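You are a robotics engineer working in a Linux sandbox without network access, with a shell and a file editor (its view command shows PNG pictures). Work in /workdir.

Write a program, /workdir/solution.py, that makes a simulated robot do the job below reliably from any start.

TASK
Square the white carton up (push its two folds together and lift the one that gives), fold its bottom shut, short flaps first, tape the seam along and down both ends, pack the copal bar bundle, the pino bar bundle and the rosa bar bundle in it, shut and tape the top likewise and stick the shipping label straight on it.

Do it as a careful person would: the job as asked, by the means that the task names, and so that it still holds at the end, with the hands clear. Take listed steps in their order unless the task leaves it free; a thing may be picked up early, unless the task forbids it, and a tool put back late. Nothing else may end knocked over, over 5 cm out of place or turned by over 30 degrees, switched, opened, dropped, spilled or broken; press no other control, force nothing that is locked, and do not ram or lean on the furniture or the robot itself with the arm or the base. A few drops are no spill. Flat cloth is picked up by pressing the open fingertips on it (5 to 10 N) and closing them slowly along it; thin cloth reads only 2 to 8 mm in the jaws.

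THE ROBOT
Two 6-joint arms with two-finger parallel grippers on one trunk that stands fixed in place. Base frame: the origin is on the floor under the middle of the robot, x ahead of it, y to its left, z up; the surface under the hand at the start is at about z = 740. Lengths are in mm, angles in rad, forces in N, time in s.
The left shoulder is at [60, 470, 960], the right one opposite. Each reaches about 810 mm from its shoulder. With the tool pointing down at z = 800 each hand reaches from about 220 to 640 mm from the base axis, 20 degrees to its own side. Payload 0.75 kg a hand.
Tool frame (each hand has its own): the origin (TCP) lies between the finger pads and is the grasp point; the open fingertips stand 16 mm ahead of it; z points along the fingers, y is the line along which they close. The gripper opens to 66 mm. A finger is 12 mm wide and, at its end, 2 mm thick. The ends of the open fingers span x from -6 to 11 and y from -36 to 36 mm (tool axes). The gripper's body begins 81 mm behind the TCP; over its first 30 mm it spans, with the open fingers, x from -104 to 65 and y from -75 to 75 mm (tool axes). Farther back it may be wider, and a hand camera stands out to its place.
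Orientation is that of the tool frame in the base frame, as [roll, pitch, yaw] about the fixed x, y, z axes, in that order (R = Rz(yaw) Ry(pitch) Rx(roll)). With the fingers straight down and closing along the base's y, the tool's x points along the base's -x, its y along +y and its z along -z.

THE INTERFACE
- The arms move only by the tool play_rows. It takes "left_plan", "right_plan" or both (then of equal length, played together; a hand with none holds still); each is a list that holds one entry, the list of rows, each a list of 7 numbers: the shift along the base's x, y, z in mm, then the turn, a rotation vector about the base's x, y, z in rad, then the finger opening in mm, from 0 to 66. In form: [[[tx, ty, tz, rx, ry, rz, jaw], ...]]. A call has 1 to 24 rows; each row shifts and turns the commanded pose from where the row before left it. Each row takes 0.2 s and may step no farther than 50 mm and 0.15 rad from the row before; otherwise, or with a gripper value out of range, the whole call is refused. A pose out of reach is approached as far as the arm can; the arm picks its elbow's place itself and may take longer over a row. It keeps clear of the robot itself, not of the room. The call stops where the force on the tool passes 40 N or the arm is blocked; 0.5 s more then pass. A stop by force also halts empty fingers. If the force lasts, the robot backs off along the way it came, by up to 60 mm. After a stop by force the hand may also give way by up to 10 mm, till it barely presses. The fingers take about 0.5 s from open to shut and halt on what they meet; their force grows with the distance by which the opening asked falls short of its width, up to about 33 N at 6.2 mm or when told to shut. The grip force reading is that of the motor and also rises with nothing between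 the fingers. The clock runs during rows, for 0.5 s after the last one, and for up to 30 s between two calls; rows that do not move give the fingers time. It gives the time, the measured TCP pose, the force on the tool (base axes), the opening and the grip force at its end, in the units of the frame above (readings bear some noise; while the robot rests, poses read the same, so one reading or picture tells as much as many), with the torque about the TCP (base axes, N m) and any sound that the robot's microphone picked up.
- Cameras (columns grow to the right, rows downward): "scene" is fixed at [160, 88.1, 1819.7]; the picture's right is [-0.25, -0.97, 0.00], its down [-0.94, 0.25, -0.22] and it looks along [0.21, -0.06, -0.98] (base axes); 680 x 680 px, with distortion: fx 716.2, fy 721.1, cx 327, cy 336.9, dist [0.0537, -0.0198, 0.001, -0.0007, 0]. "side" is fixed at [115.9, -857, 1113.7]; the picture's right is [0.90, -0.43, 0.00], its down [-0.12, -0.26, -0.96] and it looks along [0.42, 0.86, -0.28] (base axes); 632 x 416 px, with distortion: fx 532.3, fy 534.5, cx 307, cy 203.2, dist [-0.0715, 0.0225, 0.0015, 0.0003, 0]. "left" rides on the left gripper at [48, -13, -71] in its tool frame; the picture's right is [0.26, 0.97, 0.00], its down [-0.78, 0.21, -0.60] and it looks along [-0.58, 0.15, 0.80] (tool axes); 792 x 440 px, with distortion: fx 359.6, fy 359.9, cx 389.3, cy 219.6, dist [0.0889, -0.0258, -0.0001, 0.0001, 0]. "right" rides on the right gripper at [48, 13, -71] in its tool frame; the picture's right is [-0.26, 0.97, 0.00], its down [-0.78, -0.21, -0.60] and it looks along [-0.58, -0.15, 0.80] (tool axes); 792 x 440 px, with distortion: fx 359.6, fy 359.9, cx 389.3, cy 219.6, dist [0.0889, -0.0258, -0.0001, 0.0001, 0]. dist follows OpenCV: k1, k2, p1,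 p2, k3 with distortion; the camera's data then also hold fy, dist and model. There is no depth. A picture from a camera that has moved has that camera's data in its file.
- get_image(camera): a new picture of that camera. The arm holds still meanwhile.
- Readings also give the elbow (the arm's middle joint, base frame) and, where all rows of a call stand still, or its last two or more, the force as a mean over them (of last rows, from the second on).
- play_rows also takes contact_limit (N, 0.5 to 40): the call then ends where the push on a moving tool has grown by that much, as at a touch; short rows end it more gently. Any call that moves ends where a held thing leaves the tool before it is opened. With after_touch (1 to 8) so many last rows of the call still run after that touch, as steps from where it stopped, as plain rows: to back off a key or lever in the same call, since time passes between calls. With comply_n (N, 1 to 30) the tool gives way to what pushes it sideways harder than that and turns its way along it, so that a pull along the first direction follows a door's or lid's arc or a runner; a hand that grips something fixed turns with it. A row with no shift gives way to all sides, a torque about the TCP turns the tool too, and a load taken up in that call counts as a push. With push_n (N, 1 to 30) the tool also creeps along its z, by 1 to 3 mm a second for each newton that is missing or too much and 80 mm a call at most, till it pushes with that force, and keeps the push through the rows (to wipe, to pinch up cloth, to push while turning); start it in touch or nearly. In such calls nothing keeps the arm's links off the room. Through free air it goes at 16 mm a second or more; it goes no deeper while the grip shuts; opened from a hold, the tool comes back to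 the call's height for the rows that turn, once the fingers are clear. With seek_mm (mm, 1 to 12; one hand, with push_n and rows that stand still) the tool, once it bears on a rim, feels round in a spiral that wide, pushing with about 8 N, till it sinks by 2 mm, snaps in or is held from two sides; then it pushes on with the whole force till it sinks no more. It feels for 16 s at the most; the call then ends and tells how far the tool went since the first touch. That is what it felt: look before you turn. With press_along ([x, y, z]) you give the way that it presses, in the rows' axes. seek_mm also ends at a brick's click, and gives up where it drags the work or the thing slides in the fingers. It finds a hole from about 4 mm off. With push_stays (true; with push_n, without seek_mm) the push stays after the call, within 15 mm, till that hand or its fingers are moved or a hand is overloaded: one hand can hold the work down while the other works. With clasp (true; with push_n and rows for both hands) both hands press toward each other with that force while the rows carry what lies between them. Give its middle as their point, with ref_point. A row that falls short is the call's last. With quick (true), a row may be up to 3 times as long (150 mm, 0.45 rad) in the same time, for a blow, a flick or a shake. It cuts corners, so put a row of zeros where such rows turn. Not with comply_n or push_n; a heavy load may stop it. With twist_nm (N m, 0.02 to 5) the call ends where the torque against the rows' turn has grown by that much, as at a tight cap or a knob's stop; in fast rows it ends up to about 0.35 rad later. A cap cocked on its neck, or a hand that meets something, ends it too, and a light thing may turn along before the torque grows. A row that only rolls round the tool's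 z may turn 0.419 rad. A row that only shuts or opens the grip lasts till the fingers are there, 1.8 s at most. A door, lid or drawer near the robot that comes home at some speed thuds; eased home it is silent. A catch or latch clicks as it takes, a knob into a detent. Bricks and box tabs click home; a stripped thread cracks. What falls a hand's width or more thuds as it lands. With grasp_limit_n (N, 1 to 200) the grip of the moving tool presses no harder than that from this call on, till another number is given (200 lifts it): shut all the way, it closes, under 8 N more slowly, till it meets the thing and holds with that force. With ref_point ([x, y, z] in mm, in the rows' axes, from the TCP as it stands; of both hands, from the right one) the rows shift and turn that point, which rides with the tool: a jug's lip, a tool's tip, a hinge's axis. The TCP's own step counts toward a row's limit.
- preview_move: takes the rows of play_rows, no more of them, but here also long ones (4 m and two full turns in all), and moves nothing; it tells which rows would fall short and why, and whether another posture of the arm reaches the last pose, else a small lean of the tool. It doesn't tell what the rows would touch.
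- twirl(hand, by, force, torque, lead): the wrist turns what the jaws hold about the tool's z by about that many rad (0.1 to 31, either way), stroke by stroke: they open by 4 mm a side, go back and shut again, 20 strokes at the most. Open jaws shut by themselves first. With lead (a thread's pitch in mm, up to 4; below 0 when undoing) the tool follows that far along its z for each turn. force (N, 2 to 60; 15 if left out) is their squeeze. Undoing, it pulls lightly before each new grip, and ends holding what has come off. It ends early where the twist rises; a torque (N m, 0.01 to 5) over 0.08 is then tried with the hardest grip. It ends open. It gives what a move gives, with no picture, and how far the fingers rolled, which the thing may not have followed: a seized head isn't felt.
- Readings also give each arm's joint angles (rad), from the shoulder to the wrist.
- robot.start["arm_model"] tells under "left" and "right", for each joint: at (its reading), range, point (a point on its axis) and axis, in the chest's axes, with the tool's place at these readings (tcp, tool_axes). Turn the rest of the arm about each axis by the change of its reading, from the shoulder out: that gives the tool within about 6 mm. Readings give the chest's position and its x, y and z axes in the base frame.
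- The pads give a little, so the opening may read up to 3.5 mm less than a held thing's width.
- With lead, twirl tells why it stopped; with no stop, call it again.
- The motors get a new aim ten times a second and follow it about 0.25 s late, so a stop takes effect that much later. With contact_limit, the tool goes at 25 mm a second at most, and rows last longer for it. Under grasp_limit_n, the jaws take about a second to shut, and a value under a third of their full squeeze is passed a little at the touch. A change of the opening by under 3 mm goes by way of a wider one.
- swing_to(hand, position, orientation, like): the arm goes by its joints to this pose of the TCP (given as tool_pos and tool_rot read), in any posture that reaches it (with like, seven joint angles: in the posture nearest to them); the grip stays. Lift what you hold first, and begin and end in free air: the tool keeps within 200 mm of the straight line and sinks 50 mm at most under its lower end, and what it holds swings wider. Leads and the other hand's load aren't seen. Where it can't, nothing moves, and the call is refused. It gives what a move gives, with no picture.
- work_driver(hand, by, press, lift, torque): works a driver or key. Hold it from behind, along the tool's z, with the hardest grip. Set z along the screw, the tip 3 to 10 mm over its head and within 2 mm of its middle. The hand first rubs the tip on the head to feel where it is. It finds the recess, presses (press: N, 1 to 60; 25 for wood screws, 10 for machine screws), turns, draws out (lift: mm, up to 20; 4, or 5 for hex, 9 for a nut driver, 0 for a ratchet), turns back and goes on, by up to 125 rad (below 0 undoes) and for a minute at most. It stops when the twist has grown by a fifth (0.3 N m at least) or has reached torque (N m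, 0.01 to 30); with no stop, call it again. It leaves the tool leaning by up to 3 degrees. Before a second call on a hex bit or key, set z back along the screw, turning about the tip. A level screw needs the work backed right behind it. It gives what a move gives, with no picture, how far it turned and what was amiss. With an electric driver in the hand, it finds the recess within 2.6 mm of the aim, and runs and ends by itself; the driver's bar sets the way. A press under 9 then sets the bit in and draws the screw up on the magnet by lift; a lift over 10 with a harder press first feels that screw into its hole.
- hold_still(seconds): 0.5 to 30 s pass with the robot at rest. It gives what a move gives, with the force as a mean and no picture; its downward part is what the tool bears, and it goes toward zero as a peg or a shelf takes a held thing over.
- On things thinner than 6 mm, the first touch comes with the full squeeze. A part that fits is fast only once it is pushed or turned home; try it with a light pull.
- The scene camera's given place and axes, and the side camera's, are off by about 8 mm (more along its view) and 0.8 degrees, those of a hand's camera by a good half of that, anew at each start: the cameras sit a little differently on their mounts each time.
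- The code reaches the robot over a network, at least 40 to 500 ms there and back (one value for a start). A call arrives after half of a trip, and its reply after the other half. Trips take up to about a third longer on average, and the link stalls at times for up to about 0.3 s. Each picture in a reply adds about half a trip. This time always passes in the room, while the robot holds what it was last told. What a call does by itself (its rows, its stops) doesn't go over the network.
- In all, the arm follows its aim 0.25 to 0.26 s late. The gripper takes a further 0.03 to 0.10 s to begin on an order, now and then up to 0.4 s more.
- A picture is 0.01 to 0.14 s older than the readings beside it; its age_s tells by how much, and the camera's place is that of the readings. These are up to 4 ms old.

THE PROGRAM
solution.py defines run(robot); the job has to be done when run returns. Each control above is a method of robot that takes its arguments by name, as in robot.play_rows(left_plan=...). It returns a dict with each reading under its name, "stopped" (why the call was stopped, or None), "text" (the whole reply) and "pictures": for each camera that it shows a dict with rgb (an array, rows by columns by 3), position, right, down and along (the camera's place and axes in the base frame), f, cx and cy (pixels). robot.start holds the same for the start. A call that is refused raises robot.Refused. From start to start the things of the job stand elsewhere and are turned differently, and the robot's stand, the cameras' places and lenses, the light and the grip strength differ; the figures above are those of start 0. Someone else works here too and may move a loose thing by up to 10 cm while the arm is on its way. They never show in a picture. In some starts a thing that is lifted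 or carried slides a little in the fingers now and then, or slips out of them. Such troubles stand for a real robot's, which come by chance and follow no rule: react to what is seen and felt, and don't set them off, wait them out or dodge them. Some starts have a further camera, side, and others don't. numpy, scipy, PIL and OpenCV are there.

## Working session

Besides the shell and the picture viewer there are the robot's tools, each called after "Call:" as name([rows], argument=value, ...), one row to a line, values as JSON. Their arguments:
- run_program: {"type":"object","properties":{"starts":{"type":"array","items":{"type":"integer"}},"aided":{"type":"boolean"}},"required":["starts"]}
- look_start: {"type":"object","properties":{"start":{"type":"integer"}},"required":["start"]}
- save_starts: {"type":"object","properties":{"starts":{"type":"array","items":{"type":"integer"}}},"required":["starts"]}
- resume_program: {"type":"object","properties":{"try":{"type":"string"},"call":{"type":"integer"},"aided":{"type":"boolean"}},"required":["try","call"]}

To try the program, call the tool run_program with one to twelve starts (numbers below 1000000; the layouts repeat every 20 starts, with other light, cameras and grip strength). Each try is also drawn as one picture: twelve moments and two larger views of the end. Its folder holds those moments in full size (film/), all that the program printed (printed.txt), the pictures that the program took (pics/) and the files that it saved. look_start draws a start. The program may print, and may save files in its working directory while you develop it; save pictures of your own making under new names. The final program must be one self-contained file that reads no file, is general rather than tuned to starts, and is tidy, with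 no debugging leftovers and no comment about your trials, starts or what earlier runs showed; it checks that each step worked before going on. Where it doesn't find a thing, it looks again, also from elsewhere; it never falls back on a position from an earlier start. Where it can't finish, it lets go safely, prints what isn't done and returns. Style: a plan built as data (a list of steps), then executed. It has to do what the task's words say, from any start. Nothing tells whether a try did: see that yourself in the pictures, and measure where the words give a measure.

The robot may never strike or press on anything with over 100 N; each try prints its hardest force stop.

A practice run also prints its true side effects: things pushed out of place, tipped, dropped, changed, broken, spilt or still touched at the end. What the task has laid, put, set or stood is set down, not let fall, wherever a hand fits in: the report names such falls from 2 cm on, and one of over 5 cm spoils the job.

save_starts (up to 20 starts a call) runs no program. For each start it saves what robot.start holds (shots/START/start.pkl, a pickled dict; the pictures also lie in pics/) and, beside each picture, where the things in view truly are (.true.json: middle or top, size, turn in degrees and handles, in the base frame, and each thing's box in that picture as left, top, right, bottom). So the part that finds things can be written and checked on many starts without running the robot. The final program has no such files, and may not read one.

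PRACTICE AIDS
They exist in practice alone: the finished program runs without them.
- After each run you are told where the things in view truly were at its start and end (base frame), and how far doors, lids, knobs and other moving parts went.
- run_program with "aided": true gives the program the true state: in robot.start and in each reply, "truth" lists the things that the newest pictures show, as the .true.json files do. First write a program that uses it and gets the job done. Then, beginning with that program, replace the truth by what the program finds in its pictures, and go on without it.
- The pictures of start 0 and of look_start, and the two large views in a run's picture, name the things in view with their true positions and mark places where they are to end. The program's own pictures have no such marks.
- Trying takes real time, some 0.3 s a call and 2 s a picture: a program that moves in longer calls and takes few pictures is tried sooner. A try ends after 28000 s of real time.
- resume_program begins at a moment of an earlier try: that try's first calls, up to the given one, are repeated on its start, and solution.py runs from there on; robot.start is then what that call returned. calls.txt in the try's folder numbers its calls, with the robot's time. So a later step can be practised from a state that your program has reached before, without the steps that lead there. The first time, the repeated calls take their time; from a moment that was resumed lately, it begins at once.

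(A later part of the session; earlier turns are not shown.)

```bash
cd /workdir/dev; ./o 060 | head -300
```

```text
03:08
--- 060_start40
=0 calibrate #0 0s [482 -105 -108]
=1 survey #32 61s
survey z1.0 front 232.0
=2 make_room #34 61s [487 -105 -108]
=3 make_room #34 61s
=4 make_room #34 61s
see copal #37 [369 85 3] s[9] moved[2 1 0] err[1 1 -1 0]
choose lay [480 245 0] m12 1s
see copal #42 [367 84 2] s[8] moved[-2 -1 -1] err[0 0 0 -1]
grip copal #50 meant[0 0 14]/10.0 seen[-1 0 14]/10.0 true[-1 -1 14]/10.0 s[7] w33.1
see copal #57 [478 249 0] s[7,7] moved[-2 4 0] err[-2 -1 -1 0]
=5 bring #57 116s
choose work [369 -100 -88] m13 1s
see carton #63 [487 -105 -108] s[9] moved[-1 0 0] err[0 0 0 0]
see carton #72 [372 -95 -89] s[9] moved[3 5 -1] err[0 1 2 0]
=6 square_up #72 139s [372 -96 -89]
see carton #78 [372 -96 -89] s[8] moved[0 0 0] err[0 1 1 0]
floors {'r': 1.3,'l': -0.6}
#88 play_rows | l [363 22 740] F[-2 3 5] w0 | r [387 -295 868] F[2 1 1] w0
!! Could not square the carton: a move was cut short (stopped in row 10 (right hand): the arm was blocked; the commanded pose is now the measured one).
see carton #99 [387 -95 -86] s[9] moved[15 1 3] err[0 1 2 0]
=5 bring #99 182s [387 -95 -86]
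=6 square_up #99 182s
see carton #105 [387 -95 -86] s[8] moved[0 0 0] err[0 0 2 0]
floors {'r': 4.6,'l': -0.5}
LOST carton #136 [2,3,2,2,1,2,3,1,2,0,2,2] [364 -25 -86] k0 z69 o31 f[1 0 0 0]
!! Could not square the carton: the carton is not square.
see carton #150 [364 -24 -86] k0 z71 o31 f[1 0 0 0] s[8] moved[0 1 0] err[0 1 2 0 0 0 0 0 0]
!! Not done: square the carton; stand the carton bottom up; place the carton to shut its bottom; fold the short bottom flaps; fold the long bottom flaps; take the tape gun for the bottom; tape the bottom; lay the tape gu
END [364 -25 -86] k0 z69 o31 f[1 0 0 0] low [1 0 0 0] copal[-266 137 0]/86/0 pino[-171 16 0]/86/0 rosa[-336 13 0]/-11/0 label[-143 153 75]/88/0
END #150 273s real 426 cpu 38
--- 060_start41
=0 calibrate #0 0s [391 -100 -114]
=1 survey #32 50s
survey z0.8 front 224.0
=2 make_room #34 50s [395 -106 -114]
=3 make_room #34 50s
=4 make_room #34 50s
see copal #37 [412 68 0] s[8] moved[2 0 0] err[1 0 -1 0]
choose lay [480 260 25] m16 0s
see copal #42 [412 69 0] s[7,7] moved[-1 2 0] err[0 2 -1 0]
#45 play_rows | l [403 67 799] F[0 -2 0] w0 | r [321 -502 1050] F[0 0 -1] w66
!! Could not lay the copal bundle aside: a move was cut short (stopped in row 4 (left hand): the held thing left the tool; the commanded pose is now the measured one).
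see carton #56 [395 -105 -115] s[9] moved[0 1 0] err[0 0 1 0]
=4 make_room #56 103s
see copal #59 [405 66 -2] s[8] moved[-7 -3 -2] err[2 1 -1 0]
choose lay [480 260 25] m16 0s
see copal #64 [404 68 -2] s[7,7] moved[-1 2 0] err[1 2 -1 0]
grip copal #72 meant[0 0 14]/10.0 seen[0 0 15]/9.7 true[2 2 14]/10.0 s[7] w33.1
see copal #79 [479 262 25] s[8] moved[-1 2 0] err[0 3 -2 -1]
=5 bring #79 125s
=6 square_up #79 125s
see carton #85 [395 -106 -115] s[8] moved[0 0 0] err[0 0 0 0]
floors {'r': 0.9,'l': 1.5}
see carton #104 [387 -123 -114] k0 z70 o92 f[0 0 0 0] s[8] moved[-8 -18 0] err[0 1 1 0 1 0 0 0 0]
=7 stand_up #104 167s [387 -125 -114] k-0 z69 o91 f[0 0 0 0]
choose work [368 -135 -45] m20 0s
see carton #110 [387 -124 -114] k0 z70 o91 f[0 0 0 0] s[8] moved[0 0 0] err[0 1 1 0 0 0 0 0 0]
LOST carton #132 [1,2,2,2,2,2,0,0,2,2,2,0] [404 -130 -108] k-0 z69 o89 f[0 0 2 0]
!! Could not stand the carton bottom up: the carton does not stand bottom up.
see carton #146 [403 -129 -108] k-0 z70 o89 f[0 0 2 0] s[8] moved[-1 1 0] err[0 1 1 0 0 0 0 0 0]
=7 stand_up #146 228s [403 -130 -108] k-0 z69 o89 f[0 0 2 0]
choose work [368 -135 -45] m20 0s
see carton #152 [403 -129 -108] k-0 z70 o89 f[0 0 2 0] s[7,3] moved[0 0 0] err[-1 1 2 0 0 0 0 0 0]
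see carton #162 [380 -137 -10] k-90 z114 o87 f[-1 2 1 2] s[7,2] moved[13 -3 5] err[-1 1 0 0 0 -1 2 0 2]
=8 bring #162 258s [381 -139 -10] k-90 z114 o86 f[0 0 1 0]
choose work [368 -135 -45] m20 0s
see carton #167 [380 -138 -10] k-90 z114 o86 f[-2 2 3 -3] s[6,2] moved[0 0 0] err[-1 1 0 0 0 -2 2 2 -3]
see carton #177 [357 -152 -35] k-89 z114 o80 f[-1 2 1 1] s[8] moved[-11 -17 10] err[-1 2 0 0 0 -2 3 0 0]
=9 fold_short_flaps #177 285s [357 -154 -34] k-90 z114 o80 f[0 0 1 0]
LOST carton #202 [1,1,1,1,3,1,0,0,1,0,1,0] [326 -165 -158] k-90 z114 o56 f[-3 1 0 6]
!! Could not fold the short bottom flaps: the short flaps do not stay down.
see carton #216 [326 -164 -158] k-90 z114 o56 f[-5 2 -1 5] s[7,1] moved[-1 1 0] err[-1 1 0 0 0 -3 1 -1 -1]
=8 bring #216 350s [326 -165 -158] k-90 z114 o56 f[-3 1 0 6]
choose work [368 -135 -45] m20 0s
see carton #221 [326 -164 -158] k-90 z115 o56 f[-8 2 3 5] s[6,0] moved[0 -1 0] err[-1 0 0 0 0 -5 1 3 -2]
see carton #231 [338 -173 -26] k-90 z114 o71 f[-2 0 -1 4] s[1,7] moved[-30 -38 19] err[-1 1 0 0 0 0 0 -2 -3]
choose work [368 -135 -45] m20 0s
see carton #236 [338 -173 -26] k-89 z114 o71 f[-1 1 -1 4] s[7,2] moved[0 0 0] err[-1 1 0 0 0 2 1 -1 -2]
see carton #245 [346 -171 -20] k-89 z114 o67 f[-1 1 0 5] s[4,7] moved[-22 -36 25] err[-1 0 0 0 1 1 1 -1 -2]
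choose work [368 -135 -45] m20 0s
!! Could not place the carton to shut its bottom: the carton does not stay where it is put.
see carton #254 [346 -170 -20] k-89 z114 o66 f[-3 1 -1 5] s[7,2] moved[0 1 0] err[-1 1 0 0 0 0 1 -1 -2]
=8 bring #254 409s [347 -171 -20] k-90 z114 o65 f[-3 0 0 6]
choose work [368 -135 -45] m20 0s
see carton #259 [345 -170 -20] k-89 z114 o66 f[0 3 -1 4] s[6,2] moved[0 -1 0] err[-1 0 0 0 0 2 2 -2 -3]
LOST carton #280 [1,2,1,1,2,3,0,1,0,2,3,0] [344 -173 -20] k-90 z114 o66 f[-3 0 0 6]
choose work [368 -135 -45] m20 0s
see carton #290 [343 -172 -20] k-89 z114 o66 f[-1 2 0 4] s[6,1] moved[-1 1 0] err[-1 1 0 0 1 1 2 -1 -2]
see carton #305 [343 -165 -24] k-90 z114 o70 f[-3 0 -1 4] s[2,2,0,1,1] moved[-25 -30 21] err[-1 1 0 0 0 0 1 -2 -2]
choose work [368 -135 -45] m20 0s
!! Could not place the carton to shut its bottom: the carton does not stay where it is put.
see carton #314 [343 -165 -24] k-90 z115 o70 f[-2 0 -1 4] s[7,2] moved[0 0 0] err[-1 1 1 0 0 1 1 -2 -2]
!! Not done: place the carton to shut its bottom; fold the short bottom flaps; fold the long bottom flaps; take the tape gun for the bottom; tape the bottom; lay the tape gun back after the bottom; check the tape on the 
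END [344 -166 -24] k-90 z114 o69 f[-3 -1 0 6] low [1 0 0 0] copal[-51 443 0]/50/0 pino[-118 297 0]/18/0 rosa[-165 432 0]/72/0 label[48 400 75]/10/0
END #314 489s real 678 cpu 62
--- 060_start42
=0 calibrate #0 0s [398 -105 -87]
=1 survey #32 60s [399 -104 -87]
survey z-0.0 front 188.0
=2 make_room #34 60s [394 -111 -88]
=3 make_room #34 60s
=4 make_room #34 60s
see copal #37 [284 85 0] s[8] moved[0 0 0] err[-3 1 1 -1]
choose lay [300 335 0] m6 25s
see copal #43 [284 88 0] s[8] moved[0 3 0] err[-2 4 0 0]
grip copal #52 meant[20 0 14]/10.0 seen[27 0 15]/10.5 true[26 3 16]/10.0 s[8] w33.3
see copal #59 [302 335 -1] s[8] moved[2 0 -1] err[0 2 0 0]
=5 bring #59 147s [393 -111 -88]
choose work [387 -160 -88] m14 2s
see carton #65 [393 -112 -88] s[8] moved[-1 0 0] err[-1 0 1 0]
see carton #73 [389 -159 -89] s[8] moved[2 1 -1] err[0 -2 2 0]
=6 square_up #73 168s [389 -158 -89]
see carton #79 [389 -159 -89] s[8] moved[0 0 0] err[0 -1 2 0]
floors {'r': -1.7,'l': -0.5}
see carton #100 [388 -174 -87] k0 z70 o91 f[0 0 0 0] s[7,7] moved[-1 -15 1] err[0 2 1 0 0 0 0 0 0]
=7 stand_up #100 220s [388 -175 -88] k-0 z69 o91 f[0 0 0 0]
choose work [368 -135 -45] m20 0s
see carton #106 [388 -174 -87] k0 z71 o91 f[0 0 0 0] s[8] moved[0 0 0] err[0 1 2 0 0 0 0 0 0]
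see carton #116 [373 -135 -11] k-89 z113 o88 f[-2 -5 0 3] s[7,2] moved[4 0 4] err[1 0 -1 0 0 -2 -5 0 3]
=8 bring #116 254s [372 -135 -11] k-90 z114 o88 f[0 0 0 0]
choose work [368 -135 -45] m20 0s
see carton #121 [372 -134 -11] k-90 z115 o88 f[-1 -4 0 1] s[6,1] moved[-1 1 0] err[0 1 1 0 0 -2 -5 -1 1]
see carton #130 [356 -148 -35] k-90 z114 o82 f[-2 -4 1 3] s[7,0] moved[-12 -13 10] err[0 0 0 0 1 -2 -4 0 2]
=9 fold_short_flaps #130 279s [355 -148 -35] k-90 z114 o81 f[0 0 0 1]
#133 play_rows | l [297 -117 928] F[-4 9 0] w0 | r [421 -186 921] F[1 -4 6] w0
!! Could not fold the short bottom flaps: a move was cut short (stopped in row 16 (right hand): the force on the tool passed its limit at 47 N (the readings are from after the stop); the commanded pose is now the measure
see carton #152 [328 -155 -19] k-89 z115 o78 f[-10 22 -11 -2] s[4,1,1,2,1] moved[-28 -7 16] err[1 0 1 0 0 3 -4 1 -32] BAD
=8 bring #152 325s [327 -155 -19] k-90 z114 o78 f[-13 26 -12 30]
choose work [368 -135 -45] m20 0s
LOST carton #172 [2,2,2,1,1,2,0,0,1,0,2,0] [368 -134 -5] k-90 z114 o68 f[-13 26 -12 30]
choose work [368 -135 -45] m20 0s
see carton #182 [369 -134 -5] k-89 z115 o67 f[-11 22 -11 27] s[7,2] moved[0 1 -1] err[0 1 1 -1 0 2 -4 1 -3]
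see carton #191 [410 -131 -67] k-89 z114 o79 f[-12 23 -9 27] s[2,2,1,7] moved[42 4 -22] err[1 -1 0 0 0 1 -3 3 -3]
choose work [368 -135 -45] m20 0s
!! Could not place the carton to shut its bottom: the carton does not stay where it is put.
see carton #200 [410 -131 -67] k-89 z114 o80 f[-12 22 -9 27] s[7,2] moved[0 0 0] err[1 -1 0 0 0 1 -3 3 -3]
=8 bring #200 407s [409 -130 -66] k-90 z114 o79 f[-13 26 -12 30]
choose work [368 -135 -45] m20 0s
see carton #205 [410 -131 -66] k-89 z114 o79 f[-13 23 -9 27] s[7,2] moved[-1 1 0] err[1 -1 0 0 0 1 -3 3 -3]
LOST carton #226 [2,2,1,3,2,2,0,0,1,0,3,1] [401 -114 -68] k-90 z114 o80 f[-13 26 -12 30]
choose work [368 -135 -45] m20 0s
see carton #239 [380 -123 -24] k-89 z114 o68 f[-11 22 -9 26] s[4,2,1,1,7] moved[12 12 21] err[1 1 0 0 1 2 -4 3 -4]
=9 fold_short_flaps #239 471s [380 -124 -23] k-90 z114 o67 f[-13 26 -12 30]
see carton #252 [396 -119 -22] k-89 z114 o87 f[-11 81 -9 83] s[8] moved[16 4 1] err[0 0 0 0 0 1 2 3 -1]
=10 fold_long_flaps #252 510s [396 -119 -22] k-90 z114 o88 f[-13 79 -12 84]
#255 play_rows | l [424 -68 942] F[5 0 1] w54 | r [377 -145 940] F[-2 -3 5] w0
!! Could not fold the long bottom flaps: a move was cut short (stopped in row 15 (right hand): the force on the tool passed its limit at 40 N (the readings are from after the stop); the commanded pose is now the measured
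see carton #266 [457 -41 -35] k-90 z115 o91 f[4 81 4 83] s[1,2,7] moved[61 78 -12] err[0 0 0 0 1 2 2 -3 -1]
=8 bring #266 540s [457 -40 -35] k-90 z114 o90 f[2 78 7 84]
choose work [368 -135 -45] m20 0s
plan slide the carton (33,25) m-85 r.reach[0]
!! Could not place the carton to shut its bottom: there is no room to slide the carton.
see carton #275 [458 -40 -34] k-90 z115 o92 f[5 79 5 82] s[7,7] moved[0 1 0] err[1 1 0 0 2 3 0 -3 -1]
!! Not done: place the carton to shut its bottom; fold the short bottom flaps; fold the long bottom flaps; take the tape gun for the bottom; tape the bottom; lay the tape gun back after the bottom; check the tape on the 
END [457 -41 -35] k-90 z114 o90 f[2 78 7 84] low [1 0 0 0] copal[-340 219 0]/34/0 pino[-241 48 0]/34/0 rosa[-265 182 0]/45/0 label[-73 126 75]/37/0
END #275 556s real 784 cpu 78
--- 060_start43
=0 calibrate #0 0s
=1 survey #32 57s [261 -123 -86]
survey z-0.4 front 188.0
=2 make_room #34 57s [261 -126 -86]
=3 make_room #34 57s
see pino #37 [300 96 1] s[6,6] moved[1 -1 0] err[0 -1 0 0]
choose lay [500 275 0] m14 0s
see pino #42 [300 97 2] s[6,6] moved[-1 1 1] err[-1 0 0 0]
grip pino #50 meant[0 0 14]/10.0 seen[0 0 18]/13.6 true[-1 2 16]/10.0 s[5] w33.2
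see pino #57 [503 277 0] s[5,6] moved[3 2 0] err[2 2 -6 0]
=4 make_room #57 111s [262 -126 -87]
see copal #60 [279 34 -1] s[5,5] moved[1 -1 0] err[0 1 0 0]
choose lay [480 350 0] m14 0s
see copal #71 [279 35 -1] s[4,4,0,0,1] moved[0 1 0] err[0 2 -1 -1]
grip copal #79 meant[0 0 14]/10.0 seen[0 0 17]/9.4 true[0 1 15]/10.0 s[5] w33.2
see copal #86 [480 349 1] s[6,6] moved[0 -1 1] err[1 0 -1 1]
=5 bring #86 148s [261 -126 -86]
choose work [387 -136 -88] m10 1s
see carton #92 [263 -125 -86] s[7,7] moved[0 0 0] err[2 1 0 0]
see carton #101 [383 -134 -88] s[9] moved[-4 2 0] err[1 1 0 0]
=6 square_up #101 169s [382 -135 -88]
see carton #107 [384 -134 -88] s[8] moved[0 0 0] err[2 1 -1 0]
floors {'r': -0.4,'l': 0.6}
see carton #127 [383 -150 -88] k0 z68 o91 f[0 0 0 0] s[6,6] moved[-1 -15 0] err[0 1 0 0 0 0 0 0 0]
=7 stand_up #127 218s [382 -151 -88] k-0 z69 o91 f[0 0 0 0]
choose work [368 -135 -45] m20 0s
see carton #133 [383 -144 -88] k0 z68 o89 f[0 0 0 0] s[5,5] moved[0 6 0] err[1 7 -1 0 -3 0 0 0 0] BAD
see carton #143 [360 -139 -4] k-90 z113 o87 f[0 -1 1 -1] s[7,0] moved[-9 -4 11] err[0 0 -1 0 0 0 -1 2 -1]
=8 bring #143 252s [361 -140 -5] k-90 z114 o87 f[0 0 -1 0]
choose work [368 -135 -45] m20 0s
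see carton #148 [358 -139 -5] k-89 z112 o88 f[4 3 3 -6] s[6,0] moved[-2 0 0] err[-2 1 -2 0 1 4 3 4 -6]
see carton #157 [359 -151 -34] k-90 z114 o81 f[1 0 -1 1] s[6,2] moved[-9 -16 11] err[-1 1 -1 0 1 1 0 0 0]
=9 fold_short_flaps #157 278s [360 -153 -35] k-90 z114 o80 f[0 0 -1 0]
heard #164 {'thud': 1}
LOST carton #182 [1,1,1,1,1,2,1,2,2,1,1,1] [309 -133 -78] k-90 z114 o56 f[-12 3 -1 8]
!! Could not fold the short bottom flaps: the short flaps do not stay down.
see carton #196 [308 -132 -78] k-90 z114 o56 f[-12 4 -3 8] s[6,0] moved[-1 1 0] err[-1 1 0 0 0 0 1 -2 0]
=8 bring #196 353s [309 -133 -78] k-90 z114 o56 f[-12 3 -1 8]
choose work [368 -135 -45] m20 0s
see carton #201 [308 -131 -79] k-88 z110 o57 f[-15 5 2 7] s[6,1] moved[0 1 0] err[-1 2 -4 0 0 -3 2 3 0]
LOST carton #222 [2,2,1,1,2,2,1,1,1,1,2,1] [359 -146 -27] k-90 z114 o72 f[-12 3 -1 5]
=9 fold_short_flaps #227 396s [359 -146 -27] k-90 z114 o72 f[-12 3 -1 5]
LOST carton #252 [1,0,2,1,1,1,1,1,1,2,1,1] [357 -153 18] k-90 z114 o56 f[-11 1 1 8]
!! Could not fold the short bottom flaps: the short flaps do not stay down.
see carton #266 [356 -152 18] k-90 z113 o56 f[-13 0 1 10] s[6,0] moved[0 1 0] err[0 1 -1 0 0 -2 -1 0 2]
!! Not done: fold the short bottom flaps; fold the long bottom flaps; take the tape gun for the bottom; tape the bottom; lay the tape gun back after the bottom; check the tape on the bottom; place the carton to turn it o
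END [357 -153 18] k-90 z114 o56 f[-11 1 1 8] low [1 -1 1 -1] copal[270 442 0]/-18/0 pino[268 365 0]/-18/0 rosa[123 396 0]/88/0 label[195 220 75]/20/0
END #266 471s real 660 cpu 59
--- 060_start44
=0 calibrate #0 0s [377 -93 -88]
=1 survey #32 54s [378 -93 -88]
survey z-0.0 front 192.0
=2 make_room #34 54s [391 -97 -88]
=3 make_room #34 54s
see pino #37 [312 147 -20] s[8] moved[2 0 0] err[0 0 -1 0]
choose lay [380 245 25] m11 0s
see pino #42 [312 149 -20] s[8] moved[0 1 0] err[0 2 -2 0]
grip pino #50 meant[0 0 14]/10.0 seen[-1 0 12]/11.0 true[0 3 13]/10.0 s[7] w33.2
see pino #57 [379 244 26] s[8] moved[-1 -1 1] err[-1 3 -1 2]
=4 make_room #57 103s [390 -97 -88]
see copal #60 [365 56 8] s[7,7] moved[0 0 0] err[-1 0 -1 0]
choose lay [320 365 25] m12 1s
see copal #65 [365 59 9] s[8] moved[0 2 1] err[0 2 -2 1]
grip copal #73 meant[0 0 14]/10.0 seen[0 0 16]/11.5 true[2 3 16]/10.0 s[7] w33.2
see copal #80 [321 365 27] s[7,7] moved[1 0 2] err[1 2 -1 3]
=5 bring #80 130s
=6 square_up #80 130s
see carton #86 [390 -96 -88] s[9] moved[-1 0 0] err[0 1 0 0]
floors {'r': 0.8,'l': 1.2}
see carton #106 [386 -116 -88] k0 z69 o91 f[0 0 0 0] s[8] moved[-4 -20 0] err[-2 1 1 0 0 0 0 0 0]
=7 stand_up #106 176s [388 -117 -88] k-0 z69 o91 f[0 0 0 0]
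choose work [368 -135 -45] m20 0s
see carton #112 [386 -116 -88] k0 z70 o91 f[0 0 0 0] s[8] moved[0 0 0] err[-2 0 1 0 0 0 0 0 0]
see carton #122 [375 -135 -9] k-90 z114 o86 f[2 -2 -1 0] s[7,2] moved[6 1 6] err[-2 0 0 0 0 2 -3 -2 0]
=8 bring #122 207s [377 -135 -9] k-90 z114 o86 f[0 1 0 0]
choose work [368 -135 -45] m20 0s
see carton #127 [375 -135 -9] k-90 z114 o86 f[2 -2 -3 -2] s[6,2] moved[0 0 0] err[-2 0 0 0 0 2 -3 -3 -2]
see carton #137 [364 -146 -38] k-90 z114 o83 f[1 -1 -3 2] s[7,7] moved[-4 -11 7] err[-1 1 0 -1 0 1 -2 -3 1]
=9 fold_short_flaps #137 236s [365 -147 -38] k-90 z114 o83 f[0 1 0 0]
see carton #150 [369 -151 -36] k-90 z114 o87 f[1 81 -2 91] s[8] moved[5 -6 2] err[-1 1 0 0 0 2 -1 0 -1]
=10 fold_long_flaps #150 273s [371 -152 -36] k-90 z114 o87 f[-1 82 -1 91]
=11 take_gun #155 290s [377 -149 -41] k-90 z114 o90 f[88 90 88 91]
see gun #161 [380 -487 -4] s[8] moved[-3 0 0] err[-4 1 2 0]
=12 tape_seam #166 312s [376 -149 -41] k-90 z114 o90 f[88 90 88 91]
grip gun #173 meant[40 0 -24]/51.0 seen[46 0 -23]/50.6 true[46 -5 -16]/49.4 s[5] w21.7 roller err[1 -5 2]
heard #174 {'rip': 2}
heard #175 {'rip': 1}
heard #178 {'rip': 2}
heard #181 {'snap': 1}
=13 return_gun #182 349s [387 -153 -38] k-90 z114 o90 f[90 90 90 91]
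see gun #190 [379 -479 -13] s[8] moved[-3 8 -10] err[-3 1 1 0]
=14 check_tape #190 364s
see carton #196 [386 -153 -39] k-90 z114 o90 f[90 90 90 90] s[8] moved[16 -1 -2] err[-1 0 0 -1 0 0 0 0 -1]
!! Could not check the tape on the bottom: the tape has gaps.
see carton #205 [386 -153 -39] k-90 z114 o90 f[91 90 90 90] s[8] moved[0 0 0] err[-1 0 0 -1 0 0 0 0 -1]
=8 bring #205 385s
=9 fold_short_flaps #205 385s
=10 fold_long_flaps #205 385s
=11 take_gun #210 402s
see gun #216 [379 -478 -13] s[8] moved[0 0 0] err[-3 2 2 0]
=12 tape_seam #221 425s
grip gun #228 meant[46 0 -23]/50.6 seen[48 0 -24]/49.4 true[49 -5 -18]/48.8 s[5] w21.7 roller err[1 -5 4]
heard #229 {'rip': 2}
heard #230 {'rip': 2}
heard #233 {'rip': 3}
heard #234 {'rip': 2}
heard #235 {'snap': 1}
=13 return_gun #237 461s [389 -155 -37] k-90 z114 o90 f[90 90 90 91]
see gun #245 [378 -477 -13] s[8] moved[-5 10 -10] err[-3 1 2 0]
=14 check_tape #245 476s
see carton #251 [388 -155 -38] k-90 z114 o90 f[90 90 90 90] s[7,7] moved[2 -2 1] err[-1 0 0 0 0 0 0 0 -1]
!! Could not check the tape on the bottom: the tape has gaps.
see carton #260 [388 -155 -38] k-90 z114 o90 f[91 90 90 90] s[8] moved[0 0 0] err[-1 0 0 0 0 0 0 0 -1]
!! Not done: check the tape on the bottom; place the carton to turn it over; turn the carton over; place the carton to pack it; spread the long top flaps; pack the copal bundle; pack the pino bundle; part the packed bund
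END [389 -155 -37] k-90 z114 o90 f[90 90 90 91] low [5 0 -1 0] copal[-370 369 0]/61/0 pino[-248 310 0]/61/0 rosa[-331 302 0]/66/0 label[-127 323 75]/55/0
END #260 498s real 741 cpu 39
--- 060_start45
=0 calibrate #0 0s [458 -217 -88]
=1 survey #32 59s [457 -217 -88]
survey z2.0 front 272.0
=2 make_room #34 59s [458 -220 -88]
=3 make_room #34 59s
see pino #37 [481 90 0] s[8] moved[1 0 0] err[1 0 -1 0]
choose lay [600 170 25] m19 0s
see pino #42 [482 92 0] s[9] moved[1 1 1] err[2 1 -1 0]
grip pino #50 meant[0 0 14]/20.0 seen[1 0 14]/18.9 true[5 1 14]/20.0 s[8] w33.0
see pino #57 [601 171 25] s[9] moved[1 1 0] err[2 1 -1 1]
=4 make_room #57 114s [459 -221 -88]
see copal #60 [447 -18 8] s[9] moved[2 1 0] err[1 1 -1 0]
choose lay [400 275 0] m11 0s
see copal #65 [448 -17 8] s[8] moved[1 1 0] err[2 1 -2 0]
grip copal #73 meant[0 0 14]/28.0 seen[6 0 20]/30.3 true[7 1 21]/28.0 s[8] w33.0
see copal #80 [399 275 1] s[8] moved[-1 0 1] err[2 0 -1 1]
=5 bring #80 146s [458 -220 -88]
choose work [387 -100 -88] m17 0s
see carton #86 [458 -220 -89] s[8] moved[-2 0 0] err[0 1 0 -1]
see carton #95 [390 -104 -87] s[9] moved[3 -4 1] err[1 2 1 0]
=6 square_up #95 169s [390 -106 -87]
see carton #101 [391 -105 -87] s[9] moved[0 -1 0] err[1 1 0 0]
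floors {'l': 1.3,'r': 1.2}
```

```bash
cd /workdir/dev; wc -l src/*
```

```text
  114 src/00_head.py
   63 src/05_shapes.py
   97 src/10_arm.py
  159 src/20_cam.py
  209 src/30_rig.py
  203 src/35_room.py
  239 src/40_things.py
  181 src/45_sight.py
   73 src/50_start.py
  102 src/55_bundles.py
  149 src/60_carton.py
  242 src/65_flaps.py
  142 src/70_plan.py
 1973 total
02:50 WHOLE PROGRAM written in dev/src (50_start,55_bundles,60_carton,65_flaps,70_plan). mk.py [final|dev] [help] [tries=N] [stop=I] [RUN_start:step]; sv.py -> surveys/NN.pkl; dry.py [layouts] kinematic dry run (export OMP_NUM_THREADS=1).
```

```bash
cd /workdir/dev; ./o 060 | tail -n +301 | cut -c1-200 | grep -v "^choose" | head -150
```

```text
see carton #120 [391 -122 -86] k0 z69 o91 f[0 0 0 0] s[8] moved[0 -17 1] err[1 2 1 0 -1 0 0 -1 0]
=7 stand_up #120 220s [390 -124 -86] k-0 z69 o92 f[0 0 1 0]
see carton #126 [391 -122 -86] k0 z69 o91 f[0 0 0 0] s[8] moved[0 0 0] err[1 2 0 0 0 0 0 -1 0]
see carton #136 [377 -136 -11] k-90 z115 o87 f[2 -2 -1 1] s[8] moved[8 0 4] err[-1 2 1 0 -1 2 -2 -2 0]
=8 bring #136 254s [377 -137 -11] k-90 z114 o88 f[0 0 0 0]
see carton #141 [376 -137 -10] k-90 z114 o88 f[3 -2 0 -2] s[7,1] moved[-1 -1 1] err[-1 1 0 0 0 3 -3 0 -3]
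see carton #151 [357 -145 -38] k-90 z114 o83 f[1 -1 -2 1] s[7,2] moved[-11 -10 7] err[1 2 0 0 0 1 -2 -2 0]
=9 fold_short_flaps #151 285s [357 -147 -37] k-90 z114 o83 f[0 0 0 0]
see carton #164 [359 -152 -33] k-90 z115 o86 f[0 81 -1 89] s[8] moved[1 -7 5] err[0 1 1 0 -1 1 0 1 -2]
=10 fold_long_flaps #164 325s [359 -153 -33] k-90 z114 o87 f[-1 82 -1 91]
=11 take_gun #169 344s [365 -151 -40] k-89 z114 o89 f[90 90 90 91]
see gun #174 [380 -563 5] s[8] moved[2 2 0] err[0 2 1 0]
=12 tape_seam #179 364s [364 -151 -40] k-89 z115 o88 f[90 90 90 91]
grip gun #187 meant[40 0 -24]/51.0 seen[46 0 -13]/50.6 true[49 1 -17]/49.5 s[6] w21.8 roller err[3 1 -8] BAD
heard #188 {'rip': 2}
heard #189 {'rip': 2}
heard #192 {'rip': 2}
heard #194 {'snap': 1}
=13 return_gun #196 410s [371 -156 -35] k-90 z114 o88 f[90 90 90 91]
see gun #205 [373 -563 5] s[8] moved[-5 2 0] err[0 2 1 0]
=14 check_tape #205 432s
see carton #212 [371 -155 -35] k-90 z115 o88 f[90 90 90 90] s[7,7] moved[12 -2 -2] err[0 1 1 0 -1 -1 0 0 -1]
!! Could not check the tape on the bottom: the tape has gaps.
see carton #221 [371 -155 -35] k-90 z115 o88 f[90 90 90 90] s[7,7] moved[0 0 0] err[0 1 1 0 0 -1 0 0 -1]
=8 bring #221 462s
=9 fold_short_flaps #221 462s
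=10 fold_long_flaps #221 462s
=11 take_gun #226 481s [373 -159 -35] k-90 z114 o88 f[90 90 90 91]
see gun #231 [373 -563 5] s[8] moved[0 0 0] err[0 2 2 0]
=12 tape_seam #236 501s [373 -158 -35] k-90 z114 o88 f[90 90 90 91]
grip gun #244 meant[49 1 -17]/49.5 seen[44 1 -12]/50.5 true[46 1 -14]/51.3 s[6] w21.8 roller err[2 0 1]
heard #245 {'rip': 2}
heard #246 {'rip': 1}
heard #249 {'rip': 3}
heard #250 {'rip': 1}
heard #252 {'snap': 1}
=13 return_gun #253 547s [377 -166 -33] k-90 z114 o88 f[90 90 90 90]
see gun #262 [376 -563 5] s[8] moved[-2 2 0] err[1 2 1 1]
=14 check_tape #262 570s
see carton #269 [376 -165 -33] k-90 z115 o88 f[90 90 90 90] s[7,3] moved[5 -10 2] err[0 1 1 0 -1 0 0 0 -1]
!! Could not check the tape on the bottom: the tape has gaps.
see carton #278 [376 -165 -33] k-90 z115 o88 f[89 90 90 90] s[7,2] moved[0 0 0] err[0 1 1 0 -1 -1 0 0 -1]
!! Not done: check the tape on the bottom; place the carton to turn it over; turn the carton over; place the carton to pack it; spread the long top flaps; pack the copal bundle; pack the pino bundle; 
END [377 -166 -33] k-90 z114 o88 f[90 90 90 90] low [7 -1 -1 0] copal[-224 381 0]/33/0 pino[3 403 0]/57/0 rosa[-157 335 0]/44/0 label[89 322 75]/27/0
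END #278 600s real 822 cpu 42
--- 060_start46
=0 calibrate #0 0s
=1 survey #32 54s [298 -111 -95]
survey z-2.3 front 188.0
=2 make_room #34 54s [296 -108 -94]
=3 make_room #34 54s
=4 make_room #34 54s
see copal #37 [301 69 -3] s[8] moved[0 0 0] err[-1 0 0 0]
see copal #42 [301 68 -4] s[8] moved[0 -1 -1] err[-2 -1 0 -1]
grip copal #50 meant[0 0 14]/10.0 seen[-1 0 13]/10.9 true[0 -2 14]/10.0 s[7] w33.2
see copal #57 [321 306 0] s[8] moved[1 1 0] err[1 -1 0 -1]
=5 bring #57 104s [296 -107 -94]
see carton #63 [297 -108 -95] s[8] moved[0 0 0] err[2 -1 0 0]
see carton #71 [386 -99 -94] s[9] moved[-1 1 0] err[1 0 0 -1]
=6 square_up #71 120s [385 -99 -93]
see carton #77 [386 -99 -94] s[9] moved[0 -1 0] err[0 0 1 0]
floors {'r': -0.3}
see carton #98 [384 -112 -93] k0 z69 o91 f[0 0 0 0] s[8] moved[-1 -13 1] err[0 0 0 0 -1 0 0 0 0]
=7 stand_up #98 167s [384 -112 -93] k-0 z69 o91 f[0 0 0 0]
see carton #104 [384 -113 -93] k0 z70 o91 f[0 0 0 0] s[8] moved[0 -1 0] err[0 -1 1 0 -1 0 0 0 0]
see carton #114 [375 -127 -10] k-90 z113 o88 f[3 -1 -2 -1] s[6,2] moved[6 8 5] err[1 0 -1 0 1 3 -1 -2 -1]
=8 bring #114 198s [374 -127 -10] k-90 z114 o87 f[0 0 0 0]
see carton #119 [374 -127 -10] k-90 z114 o87 f[3 -1 2 -2] s[5,0] moved[-1 0 0] err[0 0 0 0 0 3 -1 2 -2]
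see carton #129 [359 -146 -39] k-90 z114 o85 f[3 -2 -3 0] s[8] moved[-9 -11 6] err[1 0 0 0 0 3 -2 -3 0]
=9 fold_short_flaps #129 226s [358 -146 -39] k-90 z114 o85 f[0 0 0 0]
see carton #142 [358 -149 -37] k-90 z114 o88 f[2 79 -3 89] s[8] moved[0 -3 2] err[0 0 0 0 0 3 -2 -1 -2]
=10 fold_long_flaps #142 263s [358 -149 -37] k-90 z114 o88 f[-1 81 -1 91]
=11 take_gun #147 280s [363 -149 -45] k-90 z114 o89 f[88 90 88 91]
see gun #152 [307 -488 17] s[8] moved[1 0 0] err[0 -1 0 0]
=12 tape_seam #157 297s [362 -149 -45] k-90 z114 o89 f[88 90 88 91]
grip gun #166 meant[40 0 -24]/51.0 seen[47 0 -21]/49.1 true[48 -1 -17]/48.1 s[6] w21.6 roller err[1 -1 1]
heard #167 {'rip': 1}
heard #168 {'rip': 2,'snap': 1}
heard #171 {'rip': 1,'snap': 1}
=13 return_gun #175 342s [364 -145 -45] k-90 z114 o90 f[90 90 90 91]
see gun #183 [300 -484 17] s[8] moved[-6 4 0] err[0 -1 0 0]
=14 check_tape #183 361s
see carton #190 [365 -145 -45] k-90 z114 o89 f[90 90 90 90] s[8] moved[6 4 -9] err[1 0 0 0 0 0 0 -1 -1]
!! Could not check the tape on the bottom: the tape has gaps.
see carton #199 [364 -145 -45] k-90 z114 o89 f[90 90 89 90] s[8] moved[0 0 0] err[0 0 0 0 0 -1 0 -1 -1]
=8 bring #199 387s
=9 fold_short_flaps #199 387s
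=10 fold_long_flaps #199 387s
=11 take_gun #204 405s
see gun #209 [300 -484 17] s[8] moved[0 0 0] err[0 -1 0 0]
=12 tape_seam #214 421s
grip gun #222 meant[47 0 -21]/49.1 seen[47 0 -21]/49.3 true[48 0 -17]/48.4 s[5] w21.6 roller err[1 0 1]
heard #223 {'rip': 1}
heard #224 {'rip': 2,'snap': 1}
heard #227 {'rip': 3}
heard #228 {'rip': 1}
heard #230 {'snap': 1}
=13 return_gun #231 464s [373 -151 -43] k-90 z114 o90 f[90 90 90 91]
see gun #239 [300 -491 19] s[9] moved[-6 -3 1] err[0 -1 0 0]
=14 check_tape #239 483s
see carton #246 [374 -152 -43] k-90 z114 o90 f[90 90 90 90] s[8] moved[9 -6 2] err[0 0 0 0 0 -1 0 0 -1]
!! Could not check the tape on the bottom: the tape has gaps.
see carton #255 [373 -152 -43] k-90 z114 o90 f[90 90 90 90] s[8] moved[0 0 0] err[0 0 0 0 0 -1 0 -1 -1]
!! Not done: check the tape on the bottom; place the carton to turn it over; turn the carton over; place the carton to pack it; spread the long top flaps; pack the copal bundle; pack the pino bundle; 
END [373 -151 -43] k-90 z114 o90 f[90 90 90 91] low [2 0 1 0] copal[-351 300 0]/43/0 pino[-239 185 0]/50/0 rosa[-323 218 0]/43/0 label[-149 320 75]/55/0
END #255 509s real 747 cpu 39
--- 060_start47
=0 calibrate #0 0s [430 -221 -87]
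=1 survey #32 54s
survey z-0.0 front 216.0
=2 make_room #34 54s [424 -225 -87]
=3 make_room #34 54s
see pino #37 [346 25 -22] s[9] moved[1 -1 0] err[0 0 -1 0]
see pino #42 [346 26 -21] s[8] moved[0 0 0] err[0 1 -1 1]
grip pino #50 meant[0 0 14]/10.0 seen[2 0 12]/11.9 true[2 3 15]/10.0 s[6] w33.0
see pino #57 [340 275 0] s[8] moved[0 0 0] err[-1 1 0 0]
=4 make_room #57 105s
see copal #60 [346 -67 -7] s[6,6] moved[1 -1 0] err[-1 0 -1 -1]
see copal #65 [344 -66 -6] s[7,7] moved[-2 1 0] err[-2 1 -1 0]
grip copal #73 meant[0 0 14]/20.0 seen[-1 0 13]/21.1 true[0 2 13]/20.0 s[7] w33.0
see copal #80 [540 231 0] s[8] moved[0 1 0] err[0 0 0 0]
=5 bring #80 133s
=6 square_up #80 133s
see carton #86 [424 -225 -87] s[9] moved[-1 0 0] err[0 0 0 0]
floors {'r': -1.0,'l': 0.0}
see carton #107 [422 -243 -87] k0 z69 o91 f[0 0 0 0] s[8] moved[-3 -17 0] err[0 0 0 0 0 0 0 0 0]
=7 stand_up #107 179s [422 -243 -87] k-0 z69 o91 f[0 0 0 0]
see carton #113 [422 -244 -87] k0 z69 o92 f[0 0 0 0] s[8] moved[1 -1 0] err[0 -1 1 0 1 0 0 0 0]
see carton #123 [378 -145 -12] k-90 z113 o88 f[-2 -2 0 -1] s[7,2] moved[8 -9 3] err[0 0 -1 0 0 -2 -2 0 -1]
=8 bring #123 210s [378 -144 -12] k-90 z114 o88 f[0 0 1 0]
see carton #128 [379 -145 -12] k-89 z113 o88 f[-2 -2 2 -2] s[6,2] moved[0 0 0] err[1 -1 -1 0 0 -2 -3 1 -2]
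see carton #137 [361 -149 -36] k-89 z113 o81 f[-1 -1 0 0] s[6,1] moved[-7 -14 9] err[0 -1 -1 0 0 -1 -1 0 0]
=9 fold_short_flaps #137 236s [362 -149 -36] k-90 z114 o81 f[0 0 1 0]
heard #144 {'thud': 1}
LOST carton #162 [2,2,4,2,3,2,0,0,0,0,2,0] [394 -112 -9] k-90 z114 o58 f[-20 4 -1 8]
!! Could not fold the short bottom flaps: the short flaps do not stay down.
see carton #176 [395 -111 -10] k-90 z113 o58 f[-21 4 -2 8] s[7,2] moved[0 1 0] err[0 1 -1 0 0 -1 0 -1 1]
=8 bring #176 307s [394 -112 -9] k-90 z114 o58 f[-20 4 -1 8]
see carton #181 [395 -111 -10] k-90 z113 o58 f[-17 3 1 7] s[7,2] moved[1 0 0] err[1 0 -1 0 0 3 -2 3 -1]
see carton #191 [350 -164 -21] k-90 z113 o65 f[-18 4 -3 7] s[3,2,7] moved[-18 -29 24] err[1 0 -1 0 -1 2 -1 -1 1]
see carton #196 [350 -164 -21] k-89 z113 o66 f[-16 4 0 3] s[7,2] moved[0 0 0] err[0 0 -1 0 0 4 -1 1 -2]
see carton #205 [352 -164 -24] k-89 z113 o67 f[-19 2 -3 5] s[7,2] moved[-16 -29 21] err[1 1 -1 -1 -1 1 -3 -1 0]
!! Could not place the carton to shut its bottom: the carton does not stay where it is put.
see carton #214 [351 -164 -23] k-90 z113 o67 f[-22 4 -2 6] s[7,1] moved[-1 0 1] err[0 1 -1 0 0 -2 -1 0 0]
=8 bring #214 372s [351 -165 -23] k-90 z114 o68 f[-20 4 -1 5]
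see carton #219 [351 -165 -23] k-89 z113 o67 f[-16 4 0 3] s[6,2] moved[0 0 0] err[0 1 -1 0 0 3 0 1 -2]
see carton #228 [351 -162 -24] k-90 z113 o68 f[-19 4 -2 6] s[7,1] moved[-17 -27 21] err[0 1 -1 0 0 1 0 -1 1]
see carton #233 [351 -163 -24] k-90 z113 o69 f[-17 4 0 3] s[7,2] moved[0 0 0] err[0 1 -1 0 0 3 -1 1 -2]
see carton #242 [351 -163 -24] k-90 z113 o69 f[-18 4 -2 6] s[7,1] moved[-17 -28 21] err[0 1 -1 -1 0 2 -1 -1 1]
!! Could not place the carton to shut its bottom: the carton does not stay where it is put.
```

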